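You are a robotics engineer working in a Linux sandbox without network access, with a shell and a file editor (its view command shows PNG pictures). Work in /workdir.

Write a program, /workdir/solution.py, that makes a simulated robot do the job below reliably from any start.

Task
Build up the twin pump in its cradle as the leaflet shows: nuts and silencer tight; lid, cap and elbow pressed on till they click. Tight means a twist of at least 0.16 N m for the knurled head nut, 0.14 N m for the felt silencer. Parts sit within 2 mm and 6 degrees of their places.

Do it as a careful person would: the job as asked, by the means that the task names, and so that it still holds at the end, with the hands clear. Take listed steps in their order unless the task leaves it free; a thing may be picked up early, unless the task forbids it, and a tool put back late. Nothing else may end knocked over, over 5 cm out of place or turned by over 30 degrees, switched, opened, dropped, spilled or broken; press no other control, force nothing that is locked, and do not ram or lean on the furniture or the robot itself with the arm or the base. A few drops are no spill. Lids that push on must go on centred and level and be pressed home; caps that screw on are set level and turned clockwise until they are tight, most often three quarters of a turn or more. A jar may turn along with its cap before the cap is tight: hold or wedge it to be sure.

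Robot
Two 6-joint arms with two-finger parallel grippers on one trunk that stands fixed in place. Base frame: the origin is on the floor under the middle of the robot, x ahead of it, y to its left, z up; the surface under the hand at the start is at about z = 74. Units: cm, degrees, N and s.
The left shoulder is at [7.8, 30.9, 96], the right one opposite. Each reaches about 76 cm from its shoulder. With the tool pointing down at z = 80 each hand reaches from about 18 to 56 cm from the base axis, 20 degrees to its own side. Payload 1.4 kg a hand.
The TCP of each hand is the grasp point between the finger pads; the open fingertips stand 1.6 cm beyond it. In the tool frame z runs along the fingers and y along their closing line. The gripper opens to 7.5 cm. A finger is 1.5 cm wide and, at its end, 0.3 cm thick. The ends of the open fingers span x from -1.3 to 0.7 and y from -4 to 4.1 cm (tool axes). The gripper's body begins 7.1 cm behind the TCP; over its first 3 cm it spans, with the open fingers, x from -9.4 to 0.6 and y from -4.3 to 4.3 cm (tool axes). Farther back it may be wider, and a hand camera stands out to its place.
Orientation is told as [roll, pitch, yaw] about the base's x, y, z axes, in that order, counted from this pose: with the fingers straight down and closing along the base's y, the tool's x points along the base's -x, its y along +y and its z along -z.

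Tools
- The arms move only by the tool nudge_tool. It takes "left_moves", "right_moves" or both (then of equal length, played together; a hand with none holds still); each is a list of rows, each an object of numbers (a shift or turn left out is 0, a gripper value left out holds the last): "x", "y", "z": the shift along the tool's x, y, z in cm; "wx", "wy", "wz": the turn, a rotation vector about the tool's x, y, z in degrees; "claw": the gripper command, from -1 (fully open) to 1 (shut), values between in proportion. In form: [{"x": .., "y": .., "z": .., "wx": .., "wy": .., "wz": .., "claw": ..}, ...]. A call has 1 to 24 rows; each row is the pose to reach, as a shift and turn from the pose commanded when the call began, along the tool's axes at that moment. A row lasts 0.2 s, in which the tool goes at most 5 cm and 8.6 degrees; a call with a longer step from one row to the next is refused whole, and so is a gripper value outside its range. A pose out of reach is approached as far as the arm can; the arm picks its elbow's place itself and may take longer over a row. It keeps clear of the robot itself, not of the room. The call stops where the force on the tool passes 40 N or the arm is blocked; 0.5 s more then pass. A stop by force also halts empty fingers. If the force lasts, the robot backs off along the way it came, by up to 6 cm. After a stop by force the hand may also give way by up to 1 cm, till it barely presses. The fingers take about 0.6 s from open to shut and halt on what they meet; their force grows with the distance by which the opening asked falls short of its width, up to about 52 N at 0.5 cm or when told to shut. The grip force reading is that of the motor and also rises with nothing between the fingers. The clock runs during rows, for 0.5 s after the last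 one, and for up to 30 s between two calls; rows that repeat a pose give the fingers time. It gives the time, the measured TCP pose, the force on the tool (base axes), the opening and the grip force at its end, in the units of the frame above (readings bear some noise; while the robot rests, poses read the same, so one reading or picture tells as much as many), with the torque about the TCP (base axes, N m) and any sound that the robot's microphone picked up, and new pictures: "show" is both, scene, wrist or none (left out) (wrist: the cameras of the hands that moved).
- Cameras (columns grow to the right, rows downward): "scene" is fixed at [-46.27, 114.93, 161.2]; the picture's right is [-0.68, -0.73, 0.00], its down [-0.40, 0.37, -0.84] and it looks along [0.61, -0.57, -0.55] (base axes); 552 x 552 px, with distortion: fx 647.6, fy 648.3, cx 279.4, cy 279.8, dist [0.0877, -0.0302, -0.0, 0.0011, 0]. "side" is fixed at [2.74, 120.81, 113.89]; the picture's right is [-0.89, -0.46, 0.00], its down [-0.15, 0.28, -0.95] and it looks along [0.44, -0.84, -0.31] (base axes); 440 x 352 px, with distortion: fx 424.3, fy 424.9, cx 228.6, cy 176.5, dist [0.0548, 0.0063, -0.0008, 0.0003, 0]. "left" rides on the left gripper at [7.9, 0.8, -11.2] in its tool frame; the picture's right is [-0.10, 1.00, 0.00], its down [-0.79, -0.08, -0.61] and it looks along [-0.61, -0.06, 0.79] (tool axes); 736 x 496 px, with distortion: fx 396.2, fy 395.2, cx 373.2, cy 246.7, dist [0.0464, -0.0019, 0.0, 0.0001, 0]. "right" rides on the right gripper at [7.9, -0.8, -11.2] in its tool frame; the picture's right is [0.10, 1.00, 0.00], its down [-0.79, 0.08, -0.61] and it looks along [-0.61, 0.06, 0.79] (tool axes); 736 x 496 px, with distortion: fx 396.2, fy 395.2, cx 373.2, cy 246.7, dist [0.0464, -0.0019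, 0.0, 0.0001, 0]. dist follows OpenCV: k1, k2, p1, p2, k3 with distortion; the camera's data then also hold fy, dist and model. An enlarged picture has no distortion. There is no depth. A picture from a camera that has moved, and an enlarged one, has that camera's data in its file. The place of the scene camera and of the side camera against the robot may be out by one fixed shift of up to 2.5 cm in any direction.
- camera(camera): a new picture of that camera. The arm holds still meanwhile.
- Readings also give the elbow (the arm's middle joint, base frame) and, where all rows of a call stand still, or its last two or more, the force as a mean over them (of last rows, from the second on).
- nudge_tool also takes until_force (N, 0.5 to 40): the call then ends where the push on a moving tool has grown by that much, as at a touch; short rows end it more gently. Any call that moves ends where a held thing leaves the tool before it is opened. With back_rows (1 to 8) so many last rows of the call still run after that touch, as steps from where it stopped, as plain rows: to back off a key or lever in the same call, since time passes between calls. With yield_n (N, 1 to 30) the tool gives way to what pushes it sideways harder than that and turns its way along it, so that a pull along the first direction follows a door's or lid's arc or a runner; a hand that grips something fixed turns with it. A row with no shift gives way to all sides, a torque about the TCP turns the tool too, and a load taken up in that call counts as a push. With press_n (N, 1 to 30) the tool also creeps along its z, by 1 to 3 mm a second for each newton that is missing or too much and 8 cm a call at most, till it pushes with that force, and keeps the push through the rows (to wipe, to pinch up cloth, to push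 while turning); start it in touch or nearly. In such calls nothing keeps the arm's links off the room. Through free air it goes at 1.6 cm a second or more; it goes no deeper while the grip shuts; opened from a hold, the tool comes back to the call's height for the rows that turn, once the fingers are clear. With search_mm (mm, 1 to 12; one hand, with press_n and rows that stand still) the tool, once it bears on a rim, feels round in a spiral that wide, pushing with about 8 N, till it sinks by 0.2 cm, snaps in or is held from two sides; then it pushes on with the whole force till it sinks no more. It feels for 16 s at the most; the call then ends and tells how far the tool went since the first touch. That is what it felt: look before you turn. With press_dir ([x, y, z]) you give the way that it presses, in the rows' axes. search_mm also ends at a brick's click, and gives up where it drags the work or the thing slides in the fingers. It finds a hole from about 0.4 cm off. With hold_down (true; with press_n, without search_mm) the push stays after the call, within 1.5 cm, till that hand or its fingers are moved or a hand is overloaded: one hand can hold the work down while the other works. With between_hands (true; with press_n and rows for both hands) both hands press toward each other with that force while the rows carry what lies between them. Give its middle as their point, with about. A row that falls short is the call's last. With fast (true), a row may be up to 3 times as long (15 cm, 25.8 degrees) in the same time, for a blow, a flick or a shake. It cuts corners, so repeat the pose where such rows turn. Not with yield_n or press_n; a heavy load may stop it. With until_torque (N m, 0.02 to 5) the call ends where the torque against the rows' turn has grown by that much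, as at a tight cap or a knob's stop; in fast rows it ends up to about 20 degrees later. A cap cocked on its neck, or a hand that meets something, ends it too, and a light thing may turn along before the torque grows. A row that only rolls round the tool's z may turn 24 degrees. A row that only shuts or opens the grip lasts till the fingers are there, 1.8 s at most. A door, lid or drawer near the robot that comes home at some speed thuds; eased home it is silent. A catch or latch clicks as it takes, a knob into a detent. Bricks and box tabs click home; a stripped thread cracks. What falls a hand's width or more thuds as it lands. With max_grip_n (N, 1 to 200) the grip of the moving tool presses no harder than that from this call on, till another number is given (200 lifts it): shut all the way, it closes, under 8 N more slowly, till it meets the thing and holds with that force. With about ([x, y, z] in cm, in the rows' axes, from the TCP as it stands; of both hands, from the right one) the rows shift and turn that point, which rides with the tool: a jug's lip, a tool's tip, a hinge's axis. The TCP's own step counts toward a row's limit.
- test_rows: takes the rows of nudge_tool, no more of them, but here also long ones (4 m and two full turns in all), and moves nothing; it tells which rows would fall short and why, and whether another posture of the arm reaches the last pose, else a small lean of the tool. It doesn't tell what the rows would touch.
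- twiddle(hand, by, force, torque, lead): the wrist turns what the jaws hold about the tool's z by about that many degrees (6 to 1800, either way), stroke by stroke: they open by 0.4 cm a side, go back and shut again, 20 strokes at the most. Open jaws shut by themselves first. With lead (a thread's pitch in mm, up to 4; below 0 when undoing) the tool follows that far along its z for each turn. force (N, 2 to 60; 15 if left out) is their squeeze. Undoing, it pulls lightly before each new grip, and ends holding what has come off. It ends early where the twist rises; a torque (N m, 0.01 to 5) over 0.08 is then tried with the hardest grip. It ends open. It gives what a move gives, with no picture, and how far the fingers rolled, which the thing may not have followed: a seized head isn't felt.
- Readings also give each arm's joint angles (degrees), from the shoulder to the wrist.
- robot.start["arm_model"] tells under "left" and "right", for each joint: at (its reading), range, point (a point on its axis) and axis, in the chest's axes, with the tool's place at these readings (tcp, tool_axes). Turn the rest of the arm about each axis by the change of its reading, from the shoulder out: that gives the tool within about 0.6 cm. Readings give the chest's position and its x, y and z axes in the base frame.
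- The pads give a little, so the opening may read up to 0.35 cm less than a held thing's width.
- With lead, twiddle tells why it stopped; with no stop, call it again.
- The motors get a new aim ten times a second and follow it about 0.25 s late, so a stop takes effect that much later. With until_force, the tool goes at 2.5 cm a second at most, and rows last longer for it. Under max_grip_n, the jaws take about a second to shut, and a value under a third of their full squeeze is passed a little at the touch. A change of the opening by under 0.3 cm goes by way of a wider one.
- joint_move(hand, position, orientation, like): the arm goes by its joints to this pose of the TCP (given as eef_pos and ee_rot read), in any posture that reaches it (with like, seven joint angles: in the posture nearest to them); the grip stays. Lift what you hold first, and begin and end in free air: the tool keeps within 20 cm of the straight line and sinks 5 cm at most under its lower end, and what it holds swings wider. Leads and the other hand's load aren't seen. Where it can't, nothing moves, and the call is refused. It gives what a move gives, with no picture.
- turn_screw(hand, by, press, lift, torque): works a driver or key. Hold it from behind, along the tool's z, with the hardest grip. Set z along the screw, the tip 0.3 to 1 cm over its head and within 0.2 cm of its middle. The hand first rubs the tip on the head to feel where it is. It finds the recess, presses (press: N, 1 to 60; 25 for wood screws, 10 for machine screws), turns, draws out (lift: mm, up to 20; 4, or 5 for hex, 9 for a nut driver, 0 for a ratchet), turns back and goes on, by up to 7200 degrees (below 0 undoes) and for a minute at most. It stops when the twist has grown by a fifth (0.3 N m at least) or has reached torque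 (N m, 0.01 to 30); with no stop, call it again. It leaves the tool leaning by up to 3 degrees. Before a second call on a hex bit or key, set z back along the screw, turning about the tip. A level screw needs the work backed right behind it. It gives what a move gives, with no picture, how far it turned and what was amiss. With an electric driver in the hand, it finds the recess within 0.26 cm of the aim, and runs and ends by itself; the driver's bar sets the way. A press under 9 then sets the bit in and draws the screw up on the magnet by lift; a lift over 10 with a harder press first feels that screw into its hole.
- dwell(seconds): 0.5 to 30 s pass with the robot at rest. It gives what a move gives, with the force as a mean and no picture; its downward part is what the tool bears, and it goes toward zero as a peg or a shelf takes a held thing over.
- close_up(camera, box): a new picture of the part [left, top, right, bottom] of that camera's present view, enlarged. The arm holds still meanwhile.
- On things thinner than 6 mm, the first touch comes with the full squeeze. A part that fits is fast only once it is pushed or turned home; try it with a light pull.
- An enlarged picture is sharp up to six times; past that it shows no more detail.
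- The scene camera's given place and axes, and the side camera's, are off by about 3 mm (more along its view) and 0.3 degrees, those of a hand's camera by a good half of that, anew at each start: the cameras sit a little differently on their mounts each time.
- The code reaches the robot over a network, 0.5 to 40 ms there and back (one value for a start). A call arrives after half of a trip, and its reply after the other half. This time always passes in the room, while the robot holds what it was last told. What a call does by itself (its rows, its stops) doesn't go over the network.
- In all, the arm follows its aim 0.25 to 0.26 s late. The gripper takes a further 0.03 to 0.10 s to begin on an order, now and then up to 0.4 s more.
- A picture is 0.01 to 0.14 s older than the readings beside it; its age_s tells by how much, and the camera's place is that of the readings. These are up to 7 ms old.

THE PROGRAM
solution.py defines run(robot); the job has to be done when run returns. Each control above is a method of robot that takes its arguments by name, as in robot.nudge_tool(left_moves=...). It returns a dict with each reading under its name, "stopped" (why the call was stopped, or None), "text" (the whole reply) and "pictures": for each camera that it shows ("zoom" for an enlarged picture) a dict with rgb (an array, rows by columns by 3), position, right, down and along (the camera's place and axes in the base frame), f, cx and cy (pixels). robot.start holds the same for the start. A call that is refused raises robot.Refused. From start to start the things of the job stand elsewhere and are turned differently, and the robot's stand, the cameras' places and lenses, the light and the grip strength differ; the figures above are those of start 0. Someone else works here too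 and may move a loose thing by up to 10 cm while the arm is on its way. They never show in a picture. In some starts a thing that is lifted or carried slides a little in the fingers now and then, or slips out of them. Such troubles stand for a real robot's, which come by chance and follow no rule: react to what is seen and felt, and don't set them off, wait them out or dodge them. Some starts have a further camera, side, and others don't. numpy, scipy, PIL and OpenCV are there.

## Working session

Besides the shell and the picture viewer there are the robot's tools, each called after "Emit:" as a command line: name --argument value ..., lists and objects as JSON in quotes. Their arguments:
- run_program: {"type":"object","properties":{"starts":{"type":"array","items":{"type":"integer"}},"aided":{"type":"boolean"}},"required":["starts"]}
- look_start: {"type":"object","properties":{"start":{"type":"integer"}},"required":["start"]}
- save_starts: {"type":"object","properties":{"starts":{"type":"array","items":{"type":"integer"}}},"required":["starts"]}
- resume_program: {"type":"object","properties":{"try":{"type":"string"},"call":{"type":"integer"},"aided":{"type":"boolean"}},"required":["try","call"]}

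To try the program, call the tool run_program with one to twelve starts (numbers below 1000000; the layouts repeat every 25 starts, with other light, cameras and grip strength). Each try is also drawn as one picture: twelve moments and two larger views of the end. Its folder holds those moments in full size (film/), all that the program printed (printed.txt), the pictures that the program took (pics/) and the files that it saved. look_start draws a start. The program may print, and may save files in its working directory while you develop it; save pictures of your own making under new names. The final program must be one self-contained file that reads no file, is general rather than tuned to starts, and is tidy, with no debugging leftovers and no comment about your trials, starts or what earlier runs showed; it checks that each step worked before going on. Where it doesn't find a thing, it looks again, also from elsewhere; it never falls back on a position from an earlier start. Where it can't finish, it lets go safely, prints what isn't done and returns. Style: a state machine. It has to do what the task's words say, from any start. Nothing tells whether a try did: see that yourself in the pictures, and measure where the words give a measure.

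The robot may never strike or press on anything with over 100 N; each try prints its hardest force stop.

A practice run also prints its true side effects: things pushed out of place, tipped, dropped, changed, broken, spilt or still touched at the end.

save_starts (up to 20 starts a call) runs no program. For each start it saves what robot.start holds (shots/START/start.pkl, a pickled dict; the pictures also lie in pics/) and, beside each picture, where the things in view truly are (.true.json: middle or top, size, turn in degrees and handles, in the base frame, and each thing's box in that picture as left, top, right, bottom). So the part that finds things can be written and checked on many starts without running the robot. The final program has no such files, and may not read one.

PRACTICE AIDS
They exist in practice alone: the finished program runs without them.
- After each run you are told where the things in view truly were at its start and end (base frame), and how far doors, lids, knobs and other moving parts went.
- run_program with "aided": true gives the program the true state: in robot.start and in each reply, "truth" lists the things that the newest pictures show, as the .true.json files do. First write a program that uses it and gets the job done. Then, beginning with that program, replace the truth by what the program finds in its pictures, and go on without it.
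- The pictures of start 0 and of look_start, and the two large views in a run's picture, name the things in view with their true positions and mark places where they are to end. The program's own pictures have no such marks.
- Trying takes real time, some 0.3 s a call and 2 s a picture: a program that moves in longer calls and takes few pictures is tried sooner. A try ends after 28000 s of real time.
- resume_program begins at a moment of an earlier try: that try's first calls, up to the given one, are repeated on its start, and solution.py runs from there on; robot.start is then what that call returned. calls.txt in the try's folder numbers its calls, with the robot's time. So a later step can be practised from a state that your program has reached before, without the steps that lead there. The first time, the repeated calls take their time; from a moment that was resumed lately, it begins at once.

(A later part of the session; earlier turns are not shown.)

Emit:
run_program --starts '[100,101,103,105,106,109,113,114,118,119,122,124]' --aided true

```text
start 100: the program ran to its end; ended at 2208 s after 1720 calls; force stops 0; side effects: none; picture: runs/028_start100/film.png
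truly, at the start (base frame, cm): twin cylinder sleeve middle [56.2, 54.7, 75.6], turned 103.0 degrees; pegged valve plate middle [58.3, 40.6, 74.8], turned 69.0 degrees; reed valve middle [26.2, 67.3, 74.4], turned 17.0 degrees; head gasket middle [35.5, 68.0, 75.8], turned -90.0 degrees; black intake head middle [33.5, 46.3, 75.1], turned -164.0 degrees; twin cylinder sleeve middle [25.5, -6.5, 75.6], turned -122.0 degrees; pegged valve plate middle [45.1, -6.6, 74.8], turned -75.0 degrees; reed valve middle [31.5, 8.5, 74.4], turned -76.0 degrees; head gasket middle [52.0, -16.0, 75.8], turned -90.0 degrees; silver outlet head middle [31.9, -27.3, 75.1], turned 65.0 degrees; copper link pipe middle [24.0, 26.0, 76.4], turned -90.0 degrees; twin pump capacitor middle [61.6, 28.7, 77.6], turned -36.0 degrees; knurled head nut middle [57.2, 48.7, 74.7], turned 30.0 degrees; knurled head nut middle [59.3, 75.6, 74.7], turned -131.0 degrees; knurled head nut middle [50.9, 13.6, 74.7], turned 96.0 degrees; knurled head nut middle [36.6, -16.9, 74.7], turned 35.0 degrees
truly, at the end (base frame, cm): twin cylinder sleeve middle [37.9, 20.0, 86.6], turned 88.0 degrees; pegged valve plate middle [38.0, 32.1, 89.0], turned 89.0 degrees; reed valve middle [38.0, 32.1, 89.6], turned -90.0 degrees; head gasket middle [38.0, 32.1, 89.3], turned -91.0 degrees; black intake head middle [38.1, 32.1, 90.6], turned -91.0 degrees; twin cylinder sleeve middle [38.0, 32.1, 86.6], turned -48.0 degrees; pegged valve plate middle [38.0, 20.1, 89.0], turned -91.0 degrees; reed valve middle [37.9, 20.1, 89.6], turned -91.0 degrees; head gasket middle [37.9, 20.1, 89.3], turned -91.0 degrees; silver outlet head middle [38.0, 20.1, 90.6], turned -91.0 degrees; copper link pipe middle [38.1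, 26.1, 92.9], turned 90.0 degrees; twin pump capacitor middle [44.0, 26.0, 85.7], turned 8.0 degrees; knurled head nut middle [34.7, 32.1, 92.4], turned 89.0 degrees; knurled head nut middle [34.6, 20.1, 92.4], turned -99.0 degrees; knurled head nut middle [41.5, 32.0, 92.4], turned 59.0 degrees; knurled head nut middle [41.4, 20.0, 92.4], turned 58.0 degrees
insert: the lid doesn't go on
The pump is built up.
fitted 20 pump [39.05 25.88 74.27]

start 101: the program ran to its end; ended at 2479 s after 1676 calls; force stops 0; side effects: none; picture: runs/028_start101/film.png
truly, at the start (base frame, cm): twin cylinder sleeve middle [27.2, 52.3, 75.6], turned -96.0 degrees; pegged valve plate middle [42.8, 60.3, 74.8], turned -50.0 degrees; reed valve middle [55.3, 63.8, 74.4], turned -93.0 degrees; head gasket middle [40.5, 73.0, 75.8], turned -90.0 degrees; black intake head middle [64.3, 55.6, 75.1], turned -94.0 degrees; twin cylinder sleeve middle [49.2, 8.7, 75.6], turned 58.0 degrees; pegged valve plate middle [39.0, 11.7, 74.8], turned 13.0 degrees; reed valve middle [61.7, 20.9, 74.4], turned -109.0 degrees; head gasket middle [57.0, -11.0, 75.8], turned -90.0 degrees; silver outlet head middle [31.5, -6.4, 75.1], turned -24.0 degrees; copper link pipe middle [29.0, 31.0, 76.4], turned -90.0 degrees; twin pump capacitor middle [28.1, 73.3, 77.6], turned -70.0 degrees; knurled head nut middle [53.8, 37.4, 74.7], turned 66.0 degrees; knurled head nut middle [54.7, 70.2, 74.7], turned 128.0 degrees; knurled head nut middle [43.2, -24.8, 74.7], turned -86.0 degrees; knurled head nut middle [52.1, -21.6, 74.7], turned 115.0 degrees
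truly, at the end (base frame, cm): twin cylinder sleeve middle [42.9, 37.0, 86.6], turned -140.0 degrees; pegged valve plate middle [43.0, 37.0, 89.0], turned -90.0 degrees; reed valve middle [43.0, 37.0, 89.6], turned -90.0 degrees; head gasket middle [43.1, 25.0, 89.3], turned -90.0 degrees; black intake head middle [43.0, 37.1, 90.6], turned -90.0 degrees; twin cylinder sleeve middle [42.9, 25.0, 86.6], turned 29.0 degrees; pegged valve plate middle [43.0, 25.1, 89.0], turned 90.0 degrees; head gasket middle [43.0, 37.0, 89.3], turned -90.0 degrees; silver outlet head middle [43.0, 25.1, 90.6], turned -90.0 degrees; copper link pipe middle [29.0, 31.0, 76.4], turned -90.0 degrees; twin pump capacitor middle [49.0, 31.1, 85.7], turned -130.0 degrees; knurled head nut middle [46.4, 37.0, 92.4], turned 127.0 degrees; knurled head nut middle [46.4, 25.0, 92.4], turned 6.0 degrees; knurled head nut middle [39.6, 25.0, 92.4], turned -50.0 degrees; felt silencer middle [21.2, 11.0, 76.8], turned -171.0 degrees; outlet elbow middle [43.0, 23.3, 92.4], turned -88.0 degrees
choose: no silencer can be found and taken
choose: no silencer can be found and taken
choose: no silencer can be found and taken
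Not done: silencer, pipe
fitted 18 pump [42.87 31.34 74.29]

start 103: the program ran to its end; ended at 2775 s after 2229 calls; force stops 0; side effects: none; picture: runs/028_start103/film.png
truly, at the start (base frame, cm): twin cylinder sleeve middle [23.7, 45.1, 75.6], turned 41.0 degrees; pegged valve plate middle [65.3, 19.3, 74.8], turned 98.0 degrees; reed valve middle [31.2, 39.3, 74.4], turned 47.0 degrees; head gasket middle [40.5, 63.0, 75.8], turned -90.0 degrees; black intake head middle [73.4, 57.4, 75.1], turned -47.0 degrees; twin cylinder sleeve middle [56.2, 27.8, 75.6], turned -170.0 degrees; pegged valve plate middle [35.4, -1.4, 74.8], turned 111.0 degrees; reed valve middle [32.8, 9.2, 74.4], turned 90.0 degrees; head gasket middle [57.0, -21.0, 75.8], turned -90.0 degrees; silver outlet head middle [33.9, -29.9, 75.1], turned -137.0 degrees; copper link pipe middle [29.0, 21.0, 76.4], turned -90.0 degrees; twin pump capacitor middle [65.4, 48.3, 77.6], turned -7.0 degrees; knurled head nut middle [37.5, 41.0, 74.7], turned 122.0 degrees; knurled head nut middle [52.9, 60.8, 74.7], turned -148.0 degrees; knurled head nut middle [46.5, 1.4, 74.7], turned 110.0 degrees; knurled head nut middle [55.1, -11.1, 74.7], turned 161.0 degrees
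truly, at the end (base frame, cm): twin cylinder sleeve middle [42.9, 27.3, 86.7], turned 56.0 degrees; pegged valve plate middle [42.9, 15.3, 89.1], turned 90.0 degrees; reed valve middle [43.0, 27.3, 89.7], turned 90.0 degrees; head gasket middle [43.1, 27.3, 89.4], turned -90.0 degrees; black intake head middle [43.0, 27.3, 90.7], turned -90.0 degrees; twin cylinder sleeve middle [42.9, 15.3, 86.6], turned -109.0 degrees; pegged valve plate middle [43.0, 27.2, 89.2], turned 90.0 degrees; reed valve middle [42.9, 15.3, 89.6], turned -90.0 degrees; head gasket middle [42.9, 15.3, 89.3], turned 90.0 degrees; silver outlet head middle [42.9, 15.3, 90.6], turned -91.0 degrees; copper link pipe middle [43.0, 21.3, 93.0], turned 90.0 degrees; twin pump capacitor middle [49.0, 21.2, 85.8], turned -36.0 degrees; knurled head nut middle [46.4, 27.2, 92.5], turned 68.0 degrees; knurled head nut middle [46.3, 15.2, 92.4], turned 139.0 degrees; knurled head nut middle [39.6, 27.2, 92.5], turned -160.0 degrees; knurled head nut middle [39.5, 15.2, 92.4], turned -94.0 degrees
take: the lid is no longer there
insert: the nut doesn't go on
insert: the nut doesn't go on
insert: the pipe doesn't go on
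insert: the pipe doesn't go on
The pump is built up.
fitted 20 pump [43.51 20.94 74.29]

start 105: the program ran to its end; ended at 972 s after 639 calls; force stops 0; side effects: none; picture: runs/028_start105/film.png
truly, at the start (base frame, cm): twin cylinder sleeve middle [59.7, 52.6, 75.6], turned 50.0 degrees; pegged valve plate middle [41.5, 60.7, 74.8], turned -96.0 degrees; reed valve middle [29.4, 46.4, 74.4], turned -42.0 degrees; head gasket middle [40.5, 73.0, 75.8], turned -90.0 degrees; black intake head middle [56.1, 76.8, 75.1], turned -71.0 degrees; twin cylinder sleeve middle [42.5, -3.3, 75.6], turned 96.0 degrees; pegged valve plate middle [30.7, -2.3, 74.8], turned 28.0 degrees; reed valve middle [55.8, 25.8, 74.4], turned 5.0 degrees; head gasket middle [57.0, -11.0, 75.8], turned -90.0 degrees; silver outlet head middle [56.7, -1.5, 75.1], turned 98.0 degrees; copper link pipe middle [29.0, 31.0, 76.4], turned -90.0 degrees; twin pump capacitor middle [52.9, 44.0, 77.6], turned -4.0 degrees; knurled head nut middle [23.1, 39.3, 74.7], turned 130.0 degrees; knurled head nut middle [54.5, 31.8, 74.7], turned 87.0 degrees; knurled head nut middle [33.8, 26.1, 74.7], turned -167.0 degrees; knurled head nut middle [44.2, -11.5, 74.7], turned 178.0 degrees
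truly, at the end (base frame, cm): twin cylinder sleeve middle [43.0, 25.0, 86.6], turned 34.0 degrees; pegged valve plate middle [44.7, 29.8, 87.4], turned -97.0 degrees; reed valve middle [29.4, 46.4, 74.4], turned -42.0 degrees; head gasket middle [40.5, 73.0, 75.8], turned -90.0 degrees; black intake head middle [56.1, 76.8, 75.1], turned -71.0 degrees; twin cylinder sleeve middle [43.0, 37.0, 86.6], turned 142.0 degrees; pegged valve plate middle [43.0, 37.0, 89.0], turned 90.0 degrees; reed valve middle [55.8, 25.8, 74.4], turned 5.0 degrees; head gasket middle [57.0, -11.0, 75.8], turned -90.0 degrees; silver outlet head middle [56.7, -1.5, 75.1], turned 98.0 degrees; copper link pipe middle [29.0, 31.0, 76.4], turned -90.0 degrees; twin pump capacitor middle [49.0, 31.1, 85.8], turned -12.0 degrees; knurled head nut middle [23.1, 39.3, 74.7], turned 130.0 degrees; knurled head nut middle [54.5, 31.8, 74.7], turned 87.0 degrees; knurled head nut middle [33.8, 26.1, 74.7], turned -167.0 degrees; knurled head nut middle [44.2, -11.5, 74.7], turned 178.0 degrees
bring: the arm was stopped on its way
choose: no valve plate can be found and taken
choose: no valve plate can be found and taken
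choose: no valve plate can be found and taken
Not done: valve plate, reed valve, reed valve, gasket, gasket, black head, silver head, nut, nut, nut, nut, elbow, silencer, pipe
fitted 6 pump [43.71 30.85 74.31]

start 106: the program ran to its end; ended at 1586 s after 1391 calls; force stops 0; side effects: tw silencer on the floor; picture: runs/028_start106/film.png
truly, at the start (base frame, cm): twin cylinder sleeve middle [30.4, 34.6, 75.6], turned 161.0 degrees; pegged valve plate middle [70.1, 45.1, 74.8], turned 144.0 degrees; reed valve middle [51.8, 12.5, 74.4], turned 2.0 degrees; head gasket middle [40.4, 62.9, 75.8], turned -91.0 degrees; black intake head middle [71.8, 63.2, 75.1], turned -62.0 degrees; twin cylinder sleeve middle [65.5, 26.4, 75.6], turned 95.0 degrees; pegged valve plate middle [36.5, -19.3, 74.8], turned 162.0 degrees; reed valve middle [49.4, -30.6, 74.4], turned 138.0 degrees; head gasket middle [57.0, -21.0, 75.8], turned -90.0 degrees; silver outlet head middle [42.6, -2.3, 75.1], turned 110.0 degrees; copper link pipe middle [29.0, 21.0, 76.4], turned -90.0 degrees; twin pump capacitor middle [35.7, 56.3, 77.6], turned -117.0 degrees; knurled head nut middle [49.0, 41.5, 74.7], turned 25.0 degrees; knurled head nut middle [52.0, 70.9, 74.7], turned -121.0 degrees; knurled head nut middle [51.0, -6.9, 74.7], turned -93.0 degrees; knurled head nut middle [32.9, 4.9, 74.7], turned 51.0 degrees
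truly, at the end (base frame, cm): twin cylinder sleeve middle [43.0, 27.0, 86.6], turned 132.0 degrees; pegged valve plate middle [42.9, 15.0, 89.0], turned 90.0 degrees; reed valve middle [42.9, 15.0, 89.6], turned -89.0 degrees; head gasket middle [43.1, 27.0, 89.3], turned -90.0 degrees; black intake head middle [43.0, 27.1, 90.6], turned -90.0 degrees; twin cylinder sleeve middle [43.0, 14.9, 86.6], turned 95.0 degrees; pegged valve plate middle [43.0, 27.0, 89.0], turned -90.0 degrees; reed valve middle [43.1, 27.0, 89.6], turned -90.0 degrees; head gasket middle [43.0, 15.0, 89.3], turned 90.0 degrees; silver outlet head middle [42.6, -2.3, 75.1], turned 110.0 degrees; copper link pipe middle [29.0, 21.0, 76.4], turned -90.0 degrees; twin pump capacitor middle [49.0, 21.0, 85.7], turned -118.0 degrees; knurled head nut middle [49.0, 41.5, 74.7], turned 25.0 degrees; knurled head nut middle [52.0, 70.9, 74.7], turned -121.0 degrees; knurled head nut middle [51.0, -6.9, 74.7], turned -93.0 degrees; knurled head nut middle [32.9, 4.9, 74.7], turned 51.0 degrees
insert: the lid doesn't go on
insert: the lid doesn't go on
take: the cap is no longer there
stage: the cap doesn't show in the fingers
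stage: the cap doesn't show in the fingers
set_down: the cap doesn't show in the fingers
take: the valve plate is no longer there
take: the valve plate is no longer there
take: the valve plate is no longer there
take: the reed valve is no longer there
take: the fingers missed the reed valve
take: the reed valve is no longer there
take: the silver head is no longer there
take: the silver head is no longer there
take: the silver head is no longer there
take: the silver head is no longer there
take: the silver head is no longer there
take: the silver head is no longer there
take: the silver head is no longer there
take: the silver head is no longer there
take: the silver head is no longer there
Not done: silver head, nut, nut, nut, nut, elbow, silencer, pipe
fitted 12 pump [42.3  21.24 74.29]

start 109: the program ran to its end; ended at 2295 s after 1749 calls; force stops 0; side effects: none; picture: runs/028_start109/film.png
truly, at the start (base frame, cm): twin cylinder sleeve middle [56.5, 38.0, 75.6], turned 141.0 degrees; pegged valve plate middle [68.2, 32.0, 74.8], turned -21.0 degrees; reed valve middle [33.1, 14.3, 74.4], turned 110.0 degrees; head gasket middle [40.5, 63.0, 75.8], turned -90.0 degrees; black intake head middle [58.4, 60.1, 75.1], turned 30.0 degrees; twin cylinder sleeve middle [52.8, -5.6, 75.6], turned -167.0 degrees; pegged valve plate middle [57.5, 4.8, 74.8], turned 159.0 degrees; reed valve middle [36.4, -28.8, 74.4], turned 132.0 degrees; head gasket middle [57.0, -21.0, 75.8], turned -90.0 degrees; silver outlet head middle [37.2, 0.2, 75.1], turned 167.0 degrees; copper link pipe middle [29.0, 21.0, 76.4], turned -90.0 degrees; twin pump capacitor middle [58.9, 69.3, 77.6], turned -18.0 degrees; knurled head nut middle [25.7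, 46.7, 74.7], turned -179.0 degrees; knurled head nut middle [47.5, 75.8, 74.7], turned 155.0 degrees; knurled head nut middle [38.7, -11.2, 74.7], turned 141.0 degrees; knurled head nut middle [24.6, -27.0, 74.7], turned 82.0 degrees
truly, at the end (base frame, cm): twin cylinder sleeve middle [43.0, 27.0, 86.6], turned 36.0 degrees; pegged valve plate middle [42.9, 15.1, 89.0], turned -91.0 degrees; reed valve middle [42.9, 15.0, 89.6], turned -92.0 degrees; head gasket middle [43.0, 27.1, 89.3], turned -91.0 degrees; black intake head middle [43.1, 27.1, 90.6], turned -91.0 degrees; twin cylinder sleeve middle [43.0, 15.0, 86.6], turned 29.0 degrees; pegged valve plate middle [43.0, 27.1, 89.0], turned -91.0 degrees; reed valve middle [43.0, 27.1, 89.6], turned -91.0 degrees; head gasket middle [42.9, 15.1, 89.3], turned 89.0 degrees; silver outlet head middle [43.0, 15.1, 90.6], turned -90.0 degrees; copper link pipe middle [43.0, 21.1, 92.9], turned -90.0 degrees; twin pump capacitor middle [48.9, 21.0, 85.7], turned -78.0 degrees; knurled head nut middle [46.4, 27.0, 92.4], turned 104.0 degrees; knurled head nut middle [46.4, 15.0, 92.4], turned 58.0 degrees; knurled head nut middle [39.6, 27.1, 92.4], turned 135.0 degrees; knurled head nut middle [39.5, 15.1, 92.4], turned -128.0 degrees
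take: the nut is no longer there
insert: the pipe doesn't go on
insert: the pipe doesn't go on
The pump is built up.
fitted 20 pump [42.64 21.08 74.26]

start 113: the program ran to its end; ended at 889 s after 647 calls; force stops 0; side effects: none; picture: runs/028_start113/film.png
truly, at the start (base frame, cm): twin cylinder sleeve middle [62.2, 37.2, 75.6], turned -80.0 degrees; pegged valve plate middle [49.0, 40.5, 74.8], turned 24.0 degrees; reed valve middle [32.9, 19.6, 74.4], turned 68.0 degrees; head gasket middle [40.5, 63.0, 75.8], turned -90.0 degrees; black intake head middle [63.2, 51.1, 75.1], turned -4.0 degrees; twin cylinder sleeve middle [46.5, -35.7, 75.6], turned 161.0 degrees; pegged valve plate middle [56.8, 4.5, 74.8], turned -75.0 degrees; reed valve middle [56.9, 24.3, 74.4], turned 6.0 degrees; head gasket middle [57.0, -21.0, 75.8], turned -90.0 degrees; silver outlet head middle [43.0, -6.2, 75.1], turned -179.0 degrees; copper link pipe middle [29.0, 21.0, 76.4], turned -90.0 degrees; twin pump capacitor middle [68.8, 20.3, 77.6], turned -103.0 degrees; knurled head nut middle [56.3, 34.3, 74.7], turned 154.0 degrees; knurled head nut middle [73.7, 58.7, 74.7], turned 150.0 degrees; knurled head nut middle [42.4, 2.6, 74.7], turned -173.0 degrees; knurled head nut middle [56.6, 19.0, 74.7], turned 68.0 degrees
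truly, at the end (base frame, cm): twin cylinder sleeve middle [43.0, 26.9, 86.6], turned -94.0 degrees; pegged valve plate middle [43.0, 27.0, 89.0], turned -90.0 degrees; reed valve middle [32.3, 17.9, 74.4], turned 85.0 degrees; head gasket middle [40.5, 63.0, 75.8], turned -90.0 degrees; black intake head middle [63.2, 51.1, 75.1], turned -4.0 degrees; twin cylinder sleeve middle [43.0, 15.0, 86.6], turned -78.0 degrees; pegged valve plate middle [42.9, 15.1, 89.0], turned -90.0 degrees; reed valve middle [43.1, 27.0, 89.6], turned -90.0 degrees; head gasket middle [57.0, -21.0, 75.8], turned -90.0 degrees; silver outlet head middle [43.0, -6.2, 75.1], turned -179.0 degrees; copper link pipe middle [29.0, 20.9, 76.4], turned -91.0 degrees; twin pump capacitor middle [49.0, 21.0, 85.7], turned -57.0 degrees; knurled head nut middle [56.3, 34.3, 74.7], turned 154.0 degrees; knurled head nut middle [73.7, 58.7, 74.7], turned 150.0 degrees; knurled head nut middle [42.4, 2.6, 74.7], turned -173.0 degrees; knurled head nut middle [56.6, 19.0, 74.7], turned 68.0 degrees
take: the valve plate is not in the fingers
take: the valve plate is not in the fingers
choose: no reed valve can be found and taken
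choose: no reed valve can be found and taken
choose: no reed valve can be found and taken
Not done: reed valve, gasket, gasket, black head, silver head, nut, nut, nut, nut, elbow, silencer, pipe
fitted 8 pump [42.72 21.36 74.29]

start 114: the program ran to its end; ended at 1980 s after 1533 calls; force stops 0; side effects: tw elbow is still touched; picture: runs/028_start114/film.png
truly, at the start (base frame, cm): twin cylinder sleeve middle [20.4, 58.8, 75.6], turned 68.0 degrees; pegged valve plate middle [55.6, 44.2, 74.8], turned -109.0 degrees; reed valve middle [52.6, 22.2, 74.4], turned 143.0 degrees; head gasket middle [35.5, 68.0, 75.8], turned -90.0 degrees; black intake head middle [71.6, 48.2, 75.1], turned 11.0 degrees; twin cylinder sleeve middle [59.9, 19.9, 75.6], turned 16.0 degrees; pegged valve plate middle [41.3, 6.2, 74.8], turned -67.0 degrees; reed valve middle [31.2, 5.9, 74.4], turned -8.0 degrees; head gasket middle [52.2, -16.0, 75.8], turned -93.0 degrees; silver outlet head middle [33.7, -11.3, 75.1], turned -91.0 degrees; copper link pipe middle [24.0, 26.0, 76.4], turned -90.0 degrees; twin pump capacitor middle [40.4, 49.1, 77.6], turned 155.0 degrees; knurled head nut middle [44.8, 79.1, 74.7], turned 104.0 degrees; knurled head nut middle [39.8, 58.8, 74.7], turned 29.0 degrees; knurled head nut middle [19.3, 4.5, 74.7], turned -152.0 degrees; knurled head nut middle [19.6, -6.8, 74.7], turned -73.0 degrees
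truly, at the end (base frame, cm): twin cylinder sleeve middle [38.0, 32.0, 86.6], turned 25.0 degrees; pegged valve plate middle [38.0, 20.0, 89.0], turned -91.0 degrees; reed valve middle [38.0, 20.1, 89.6], turned 89.0 degrees; head gasket middle [38.1, 32.1, 89.3], turned -90.0 degrees; black intake head middle [38.1, 32.1, 90.6], turned -91.0 degrees; twin cylinder sleeve middle [38.0, 20.0, 86.6], turned 16.0 degrees; pegged valve plate middle [38.1, 32.1, 89.0], turned -90.0 degrees; reed valve middle [38.1, 32.1, 89.6], turned 89.0 degrees; head gasket middle [37.9, 20.1, 89.3], turned -91.0 degrees; silver outlet head middle [38.0, 20.1, 90.6], turned -90.0 degrees; copper link pipe middle [24.0, 26.0, 76.4], turned -90.0 degrees; twin pump capacitor middle [44.0, 26.0, 85.7], turned 110.0 degrees; knurled head nut middle [34.6, 32.1, 92.4], turned 136.0 degrees; knurled head nut middle [41.4, 32.0, 92.4], turned -54.0 degrees; knurled head nut middle [34.6, 20.1, 92.4], turned -1.0 degrees; knurled head nut middle [41.4, 20.0, 92.4], turned -31.0 degrees
insert: the lid doesn't go on
bring: the elbow doesn't show in the fingers
insert: the elbow lies askew in the fingers
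set_down: no clear way
set_down: no clear way
set_down: no clear way
set_down: no clear way
set_down: no clear way
set_down: no clear way
set_down: no clear way
Not done: elbow, silencer, pipe
the left hand stays where it is: no clear way
fitted 17 pump [37.58 26.24 74.29]

start 118: the program ran to its end; ended at 1528 s after 1490 calls; force stops 1, the hardest at 40 N; side effects: none; picture: runs/028_start118/film.png
truly, at the start (base frame, cm): twin cylinder sleeve middle [30.7, 52.0, 75.6], turned -107.0 degrees; pegged valve plate middle [57.9, 47.8, 74.8], turned -153.0 degrees; reed valve middle [50.7, 33.8, 74.4], turned -43.0 degrees; head gasket middle [35.5, 68.0, 75.8], turned -90.0 degrees; black intake head middle [67.6, 69.6, 75.1], turned -144.0 degrees; twin cylinder sleeve middle [62.0, 33.4, 75.6], turned -145.0 degrees; pegged valve plate middle [27.6, -20.2, 74.8], turned 112.0 degrees; reed valve middle [46.3, 12.0, 74.4], turned 136.0 degrees; head gasket middle [52.0, -16.0, 75.8], turned -90.0 degrees; silver outlet head middle [19.5, -1.1, 75.1], turned -85.0 degrees; copper link pipe middle [24.0, 26.0, 76.4], turned -90.0 degrees; twin pump capacitor middle [42.1, 43.6, 77.6], turned -162.0 degrees; knurled head nut middle [55.7, 64.0, 74.7], turned -72.0 degrees; knurled head nut middle [40.8, 48.9, 74.7], turned -76.0 degrees; knurled head nut middle [45.7, -19.3, 74.7], turned 146.0 degrees; knurled head nut middle [24.4, -7.0, 74.7], turned 100.0 degrees
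truly, at the end (base frame, cm): twin cylinder sleeve middle [38.0, 31.9, 86.6], turned -136.0 degrees; pegged valve plate middle [38.0, 20.0, 89.0], turned 90.0 degrees; reed valve middle [38.0, 20.0, 89.6], turned -90.0 degrees; head gasket middle [31.3, 50.0, 74.1], turned -50.0 degrees; black intake head middle [67.6, 69.6, 75.1], turned -144.0 degrees; twin cylinder sleeve middle [38.0, 20.0, 86.6], turned -145.0 degrees; pegged valve plate middle [37.9, 32.1, 89.0], turned -90.0 degrees; reed valve middle [37.9, 32.1, 89.6], turned 90.0 degrees; head gasket middle [52.0, -16.0, 75.8], turned -90.0 degrees; silver outlet head middle [19.5, -1.1, 75.1], turned -85.0 degrees; copper link pipe middle [24.0, 26.0, 76.4], turned -90.0 degrees; twin pump capacitor middle [43.9, 26.0, 85.7], turned -176.0 degrees; knurled head nut middle [55.7, 64.0, 74.7], turned -72.0 degrees; knurled head nut middle [40.8, 48.9, 74.7], turned -76.0 degrees; knurled head nut middle [45.7, -19.3, 74.7], turned 146.0 degrees; knurled head nut middle [24.4, -7.0, 74.7], turned 100.0 degrees
take: the hand met something
insert: the gasket doesn't go on
insert: the gasket doesn't go on
insert: the gasket doesn't go on
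insert: the gasket doesn't go on
insert: the gasket doesn't go on
insert: the gasket doesn't go on
insert: the gasket doesn't go on
insert: the gasket doesn't go on
insert: the gasket doesn't go on
Not done: gasket, gasket, black head, silver head, nut, nut, nut, nut, elbow, silencer, pipe
fitted 9 pump [36.74 26.39 74.26]

start 119: the program ran to its end; ended at 2234 s after 1662 calls; force stops 0; side effects: none; picture: runs/028_start119/film.png
truly, at the start (base frame, cm): twin cylinder sleeve middle [29.0, 38.4, 75.6], turned -130.0 degrees; pegged valve plate middle [65.5, 40.4, 74.8], turned -3.0 degrees; reed valve middle [53.7, 15.6, 74.4], turned -83.0 degrees; head gasket middle [40.5, 63.0, 75.8], turned -90.0 degrees; black intake head middle [60.9, 63.3, 75.1], turned 59.0 degrees; twin cylinder sleeve middle [47.3, -12.3, 75.6], turned 66.0 degrees; pegged valve plate middle [70.9, 26.1, 74.8], turned -150.0 degrees; reed valve middle [39.4, 4.5, 74.4], turned 97.0 degrees; head gasket middle [57.0, -21.0, 75.8], turned -90.0 degrees; silver outlet head middle [38.8, -19.7, 75.1], turned -5.0 degrees; copper link pipe middle [29.0, 21.0, 76.4], turned -90.0 degrees; twin pump capacitor middle [37.7, 43.0, 77.6], turned 52.0 degrees; knurled head nut middle [39.0, 36.7, 74.7], turned 97.0 degrees; knurled head nut middle [48.9, 56.4, 74.7], turned 73.0 degrees; knurled head nut middle [42.9, -1.2, 74.7], turned -15.0 degrees; knurled head nut middle [21.2, -5.7, 74.7], turned -149.0 degrees
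truly, at the end (base frame, cm): twin cylinder sleeve middle [43.0, 27.0, 86.6], turned -145.0 degrees; pegged valve plate middle [43.0, 27.0, 89.0], turned -90.0 degrees; head gasket middle [43.0, 27.1, 89.3], turned -90.0 degrees; black intake head middle [43.1, 27.1, 90.6], turned -90.0 degrees; twin cylinder sleeve middle [42.9, 15.1, 86.6], turned 155.0 degrees; pegged valve plate middle [42.9, 15.1, 89.0], turned -90.0 degrees; reed valve middle [43.0, 27.0, 89.6], turned 89.0 degrees; head gasket middle [42.9, 15.1, 89.3], turned -90.0 degrees; silver outlet head middle [43.0, 15.1, 90.6], turned -90.0 degrees; copper link pipe middle [43.0, 21.1, 92.9], turned -90.0 degrees; twin pump capacitor middle [48.9, 21.0, 85.7], turned 6.0 degrees; knurled head nut middle [46.4, 27.0, 92.4], turned 70.0 degrees; knurled head nut middle [46.3, 15.0, 92.4], turned 27.0 degrees; knurled head nut middle [39.6, 27.1, 92.4], turned 151.0 degrees; knurled head nut middle [39.5, 15.1, 92.4], turned 61.0 degrees; felt silencer middle [43.1, 28.3, 93.8], turned -87.0 degrees
take: the valve plate is not in the fingers
The pump is built up.
fitted 20 pump [42.53 21.54 74.33]

start 122: the program ran to its end; ended at 2339 s after 1784 calls; force stops 0; side effects: none; picture: runs/028_start122/film.png
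truly, at the start (base frame, cm): twin cylinder sleeve middle [63.8, 49.7, 75.6], turned -168.0 degrees; pegged valve plate middle [50.5, 44.9, 74.8], turned -162.0 degrees; reed valve middle [35.7, 51.4, 74.4], turned -114.0 degrees; head gasket middle [35.5, 68.0, 75.8], turned -90.0 degrees; black intake head middle [56.2, 66.2, 75.1], turned -82.0 degrees; twin cylinder sleeve middle [58.3, 18.8, 75.6], turned 100.0 degrees; pegged valve plate middle [42.7, 4.9, 74.8], turned 72.0 degrees; reed valve middle [27.4, 3.6, 74.4], turned -21.0 degrees; head gasket middle [52.0, -16.0, 75.8], turned -90.0 degrees; silver outlet head middle [38.4, -20.0, 75.1], turned -168.0 degrees; copper link pipe middle [24.0, 26.0, 76.4], turned -90.0 degrees; twin pump capacitor middle [21.0, 52.6, 77.6], turned -70.0 degrees; knurled head nut middle [49.7, 16.7, 74.7], turned -48.0 degrees; knurled head nut middle [22.1, 71.3, 74.7], turned -97.0 degrees; knurled head nut middle [51.5, -5.6, 74.7], turned 96.0 degrees; knurled head nut middle [44.3, -4.8, 74.7], turned -113.0 degrees
truly, at the end (base frame, cm): twin cylinder sleeve middle [37.9, 20.0, 86.6], turned -167.0 degrees; pegged valve plate middle [38.0, 20.1, 89.0], turned 89.0 degrees; reed valve middle [37.9, 20.1, 89.6], turned -90.0 degrees; head gasket middle [38.0, 32.0, 89.3], turned -91.0 degrees; black intake head middle [38.1, 32.1, 90.6], turned -91.0 degrees; twin cylinder sleeve middle [38.0, 32.0, 86.6], turned 11.0 degrees; pegged valve plate middle [38.1, 32.1, 89.0], turned 89.0 degrees; head gasket middle [37.9, 20.1, 89.3], turned 89.0 degrees; silver outlet head middle [38.0, 20.1, 90.6], turned -91.0 degrees; copper link pipe middle [38.0, 26.1, 92.9], turned -91.0 degrees; twin pump capacitor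 middle [44.0, 26.0, 85.7], turned -130.0 degrees; knurled head nut middle [41.5, 32.0, 92.4], turned -136.0 degrees; knurled head nut middle [34.6, 20.1, 92.4], turned -125.0 degrees; knurled head nut middle [41.4, 20.0, 92.4], turned 69.0 degrees; knurled head nut middle [34.7, 32.1, 92.4], turned 98.0 degrees; felt silencer middle [38.1, 33.3, 93.8], turned -141.0 degrees
insert: the lid doesn't go on
insert: the lid doesn't go on
take: the fingers missed the nut
The pump is built up.
fitted 20 pump [37.41 26.34 74.32]

start 124: the program ran to its end; ended at 3116 s after 2051 calls; force stops 0; side effects: none; picture: runs/028_start124/film.png
truly, at the start (base frame, cm): twin cylinder sleeve middle [57.1, 33.5, 75.6], turned 70.0 degrees; pegged valve plate middle [67.4, 45.9, 74.8], turned 109.0 degrees; reed valve middle [55.6, 58.4, 74.4], turned -117.0 degrees; head gasket middle [40.5, 68.0, 75.8], turned -90.0 degrees; black intake head middle [70.8, 64.1, 75.1], turned -16.0 degrees; twin cylinder sleeve middle [56.0, 13.2, 75.6], turned 4.0 degrees; pegged valve plate middle [23.0, 11.1, 74.8], turned 0.0 degrees; reed valve middle [41.9, 9.0, 74.4], turned -165.0 degrees; head gasket middle [57.0, -16.0, 75.8], turned -90.0 degrees; silver outlet head middle [31.2, -10.4, 75.1], turned -97.0 degrees; copper link pipe middle [29.0, 26.0, 76.4], turned -90.0 degrees; twin pump capacitor middle [24.0, 43.1, 77.6], turned -2.0 degrees; knurled head nut middle [32.6, 39.0, 74.7], turned 124.0 degrees; knurled head nut middle [39.1, 51.0, 74.7], turned -35.0 degrees; knurled head nut middle [32.1, 6.4, 74.7], turned 126.0 degrees; knurled head nut middle [48.6, 2.0, 74.7], turned 115.0 degrees
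truly, at the end (base frame, cm): twin cylinder sleeve middle [42.9, 20.1, 86.6], turned 98.0 degrees; pegged valve plate middle [42.9, 20.1, 89.2], turned 90.0 degrees; reed valve middle [43.0, 20.1, 89.7], turned -90.0 degrees; head gasket middle [43.1, 32.1, 89.3], turned -90.0 degrees; black intake head middle [43.1, 32.1, 90.6], turned -91.0 degrees; twin cylinder sleeve middle [43.0, 32.1, 86.6], turned -13.0 degrees; pegged valve plate middle [43.1, 32.0, 89.0], turned 89.0 degrees; reed valve middle [43.1, 32.0, 89.6], turned -91.0 degrees; head gasket middle [42.9, 20.0, 89.5], turned -90.0 degrees; silver outlet head middle [43.0, 20.1, 90.7], turned -90.0 degrees; copper link pipe middle [29.0, 26.0, 76.4], turned -90.0 degrees; twin pump capacitor middle [49.0, 26.0, 85.7], turned -33.0 degrees; knurled head nut middle [46.4, 20.0, 92.4], turned 101.0 degrees; knurled head nut middle [38.7, 50.7, 75.1], turned -49.0 degrees; knurled head nut middle [46.4, 32.0, 92.4], turned 137.0 degrees; knurled head nut middle [39.6, 32.1, 92.4], turned -142.0 degrees
insert: the silver head doesn't go on
choose: no nut can be found and taken
Not done: nut, elbow, silencer, pipe
fitted 16 pump [43.7  25.38 74.28]
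```

```bash
cd /workdir && awk 'NR%5==1' mon.txt | cut -c1-150; for s in 100 101 103 105 106 109 113 114 118 119 122 124; do echo "== $s"; grep -E "TROUBLE|Traceback|Error" runs/028_start$s/log.txt | tr '\n' ';' | cut -c1-600; echo; done
```

```text
03:38:19 358 3628 load 0.12 rss 14 
03:48:19 1351 2635 load 0.99 rss 14 15 107 15 107 15 148 15 151 15 148 15 106 15 134 15 134 15 106 15 133 15 106 15 146 
03:58:19 1438 2548 load 2.26 rss 14 15 143 15 135 15 149 15 177 15 148 15 105 15 109 15 148 15 135 15 125 15 133 15 146 
04:08:20 1222 2764 load 0.31 rss 14 15 106 15 149 15 148 15 105 15 148 15 148 15 106 15 106 15 133 15 150 
04:18:20 1002 2984 load 0.35 rss 14 15 106 15 151 15 149 15 105 15 106 15 106 15 106 15 150 
04:28:20 1019 2967 load 0.19 rss 14 15 106 15 151 15 149 15 105 15 106 15 136 15 106 15 150 
04:38:21 1075 2911 load 0.92 rss 14 15 106 15 151 15 149 15 148 15 106 15 141 15 106 15 150 
04:48:21 959 3028 load 0.56 rss 14 15 107 15 176 15 15 148 15 106 15 139 15 106 15 111 
04:58:22 620 3367 load 0.39 rss 14 15 15 106 15 186 
05:08:22 575 3412 load 0.15 rss 14 15 132 15 136 
== 100
 227  289.8 TROUBLE insert;

== 101
1551 2198.4 TROUBLE choose;1609 2327.5 TROUBLE choose;1670 2466.6 TROUBLE choose;

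== 103
 164  245.8 TROUBLE take;1637 2053.0 TROUBLE insert;1710 2114.8 TROUBLE insert;2105 2655.6 TROUBLE insert;2174 2713.0 TROUBLE insert;

== 105
 401  474.8 TROUBLE bring; 517  711.3 TROUBLE choose; 576  844.2 TROUBLE choose; 633  960.3 TROUBLE choose;

== 106
 246  307.7 TROUBLE insert; 354  399.1 TROUBLE insert; 414  463.6 TROUBLE take; 442  501.1 TROUBLE stage; 449  508.7 TROUBLE stage; 456  518.5 TROUBLE set_down; 679  765.4 TROUBLE take; 703  799.9 TROUBLE take; 729  839.1 TROUBLE take; 943 1087.4 TROUBLE take; 962 1108.2 TROUBLE take; 972 1120.6 TROUBLE take;1304 1488.7 TROUBLE take;1314 1499.7 TROUBLE take;1324 1510.1 TROUBLE take;1334 1520.3 TROUBLE take;1344 1530.4 TROUBLE take;1354 1540.7 TROUBLE take;1364 1551.5 TROUBLE take;1374 1561.7 TROUBLE take;1384 1572.6 TROUBLE take;

== 109
1103 1425.2 TROUBLE take;1608 2163.8 TROUBLE insert;1691 2231.6 TROUBLE insert;

== 113
 426  520.6 TROUBLE take; 441  537.3 TROUBLE take; 598  740.4 TROUBLE choose; 628  812.4 TROUBLE choose; 642  859.5 TROUBLE choose;

== 114
 200  250.4 TROUBLE insert;1498 1938.6 TROUBLE bring;1508 1949.1 TROUBLE insert;1512 1953.5 TROUBLE set_down;1515 1957.5 TROUBLE set_down;1518 1961.1 TROUBLE set_down;1521 1964.8 TROUBLE set_down;1524 1968.7 TROUBLE set_down;1527 1972.3 TROUBLE set_down;1530 1975.8 TROUBLE set_down;

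== 118
 444  592.0 TROUBLE take; 712  847.1 TROUBLE insert; 794  914.5 TROUBLE insert; 896 1005.8 TROUBLE insert; 972 1069.5 TROUBLE insert;1099 1184.0 TROUBLE insert;1188 1258.9 TROUBLE insert;1296 1355.6 TROUBLE insert;1364 1412.0 TROUBLE insert;1469 1505.9 TROUBLE insert;

== 119
 481  607.5 TROUBLE take;

== 122
 201  255.0 TROUBLE insert; 314  353.6 TROUBLE insert;1293 1590.4 TROUBLE take;

== 124
1105 1272.8 TROUBLE insert;1817 2582.3 TROUBLE choose;2046 3108.2 TROUBLE choose;
```

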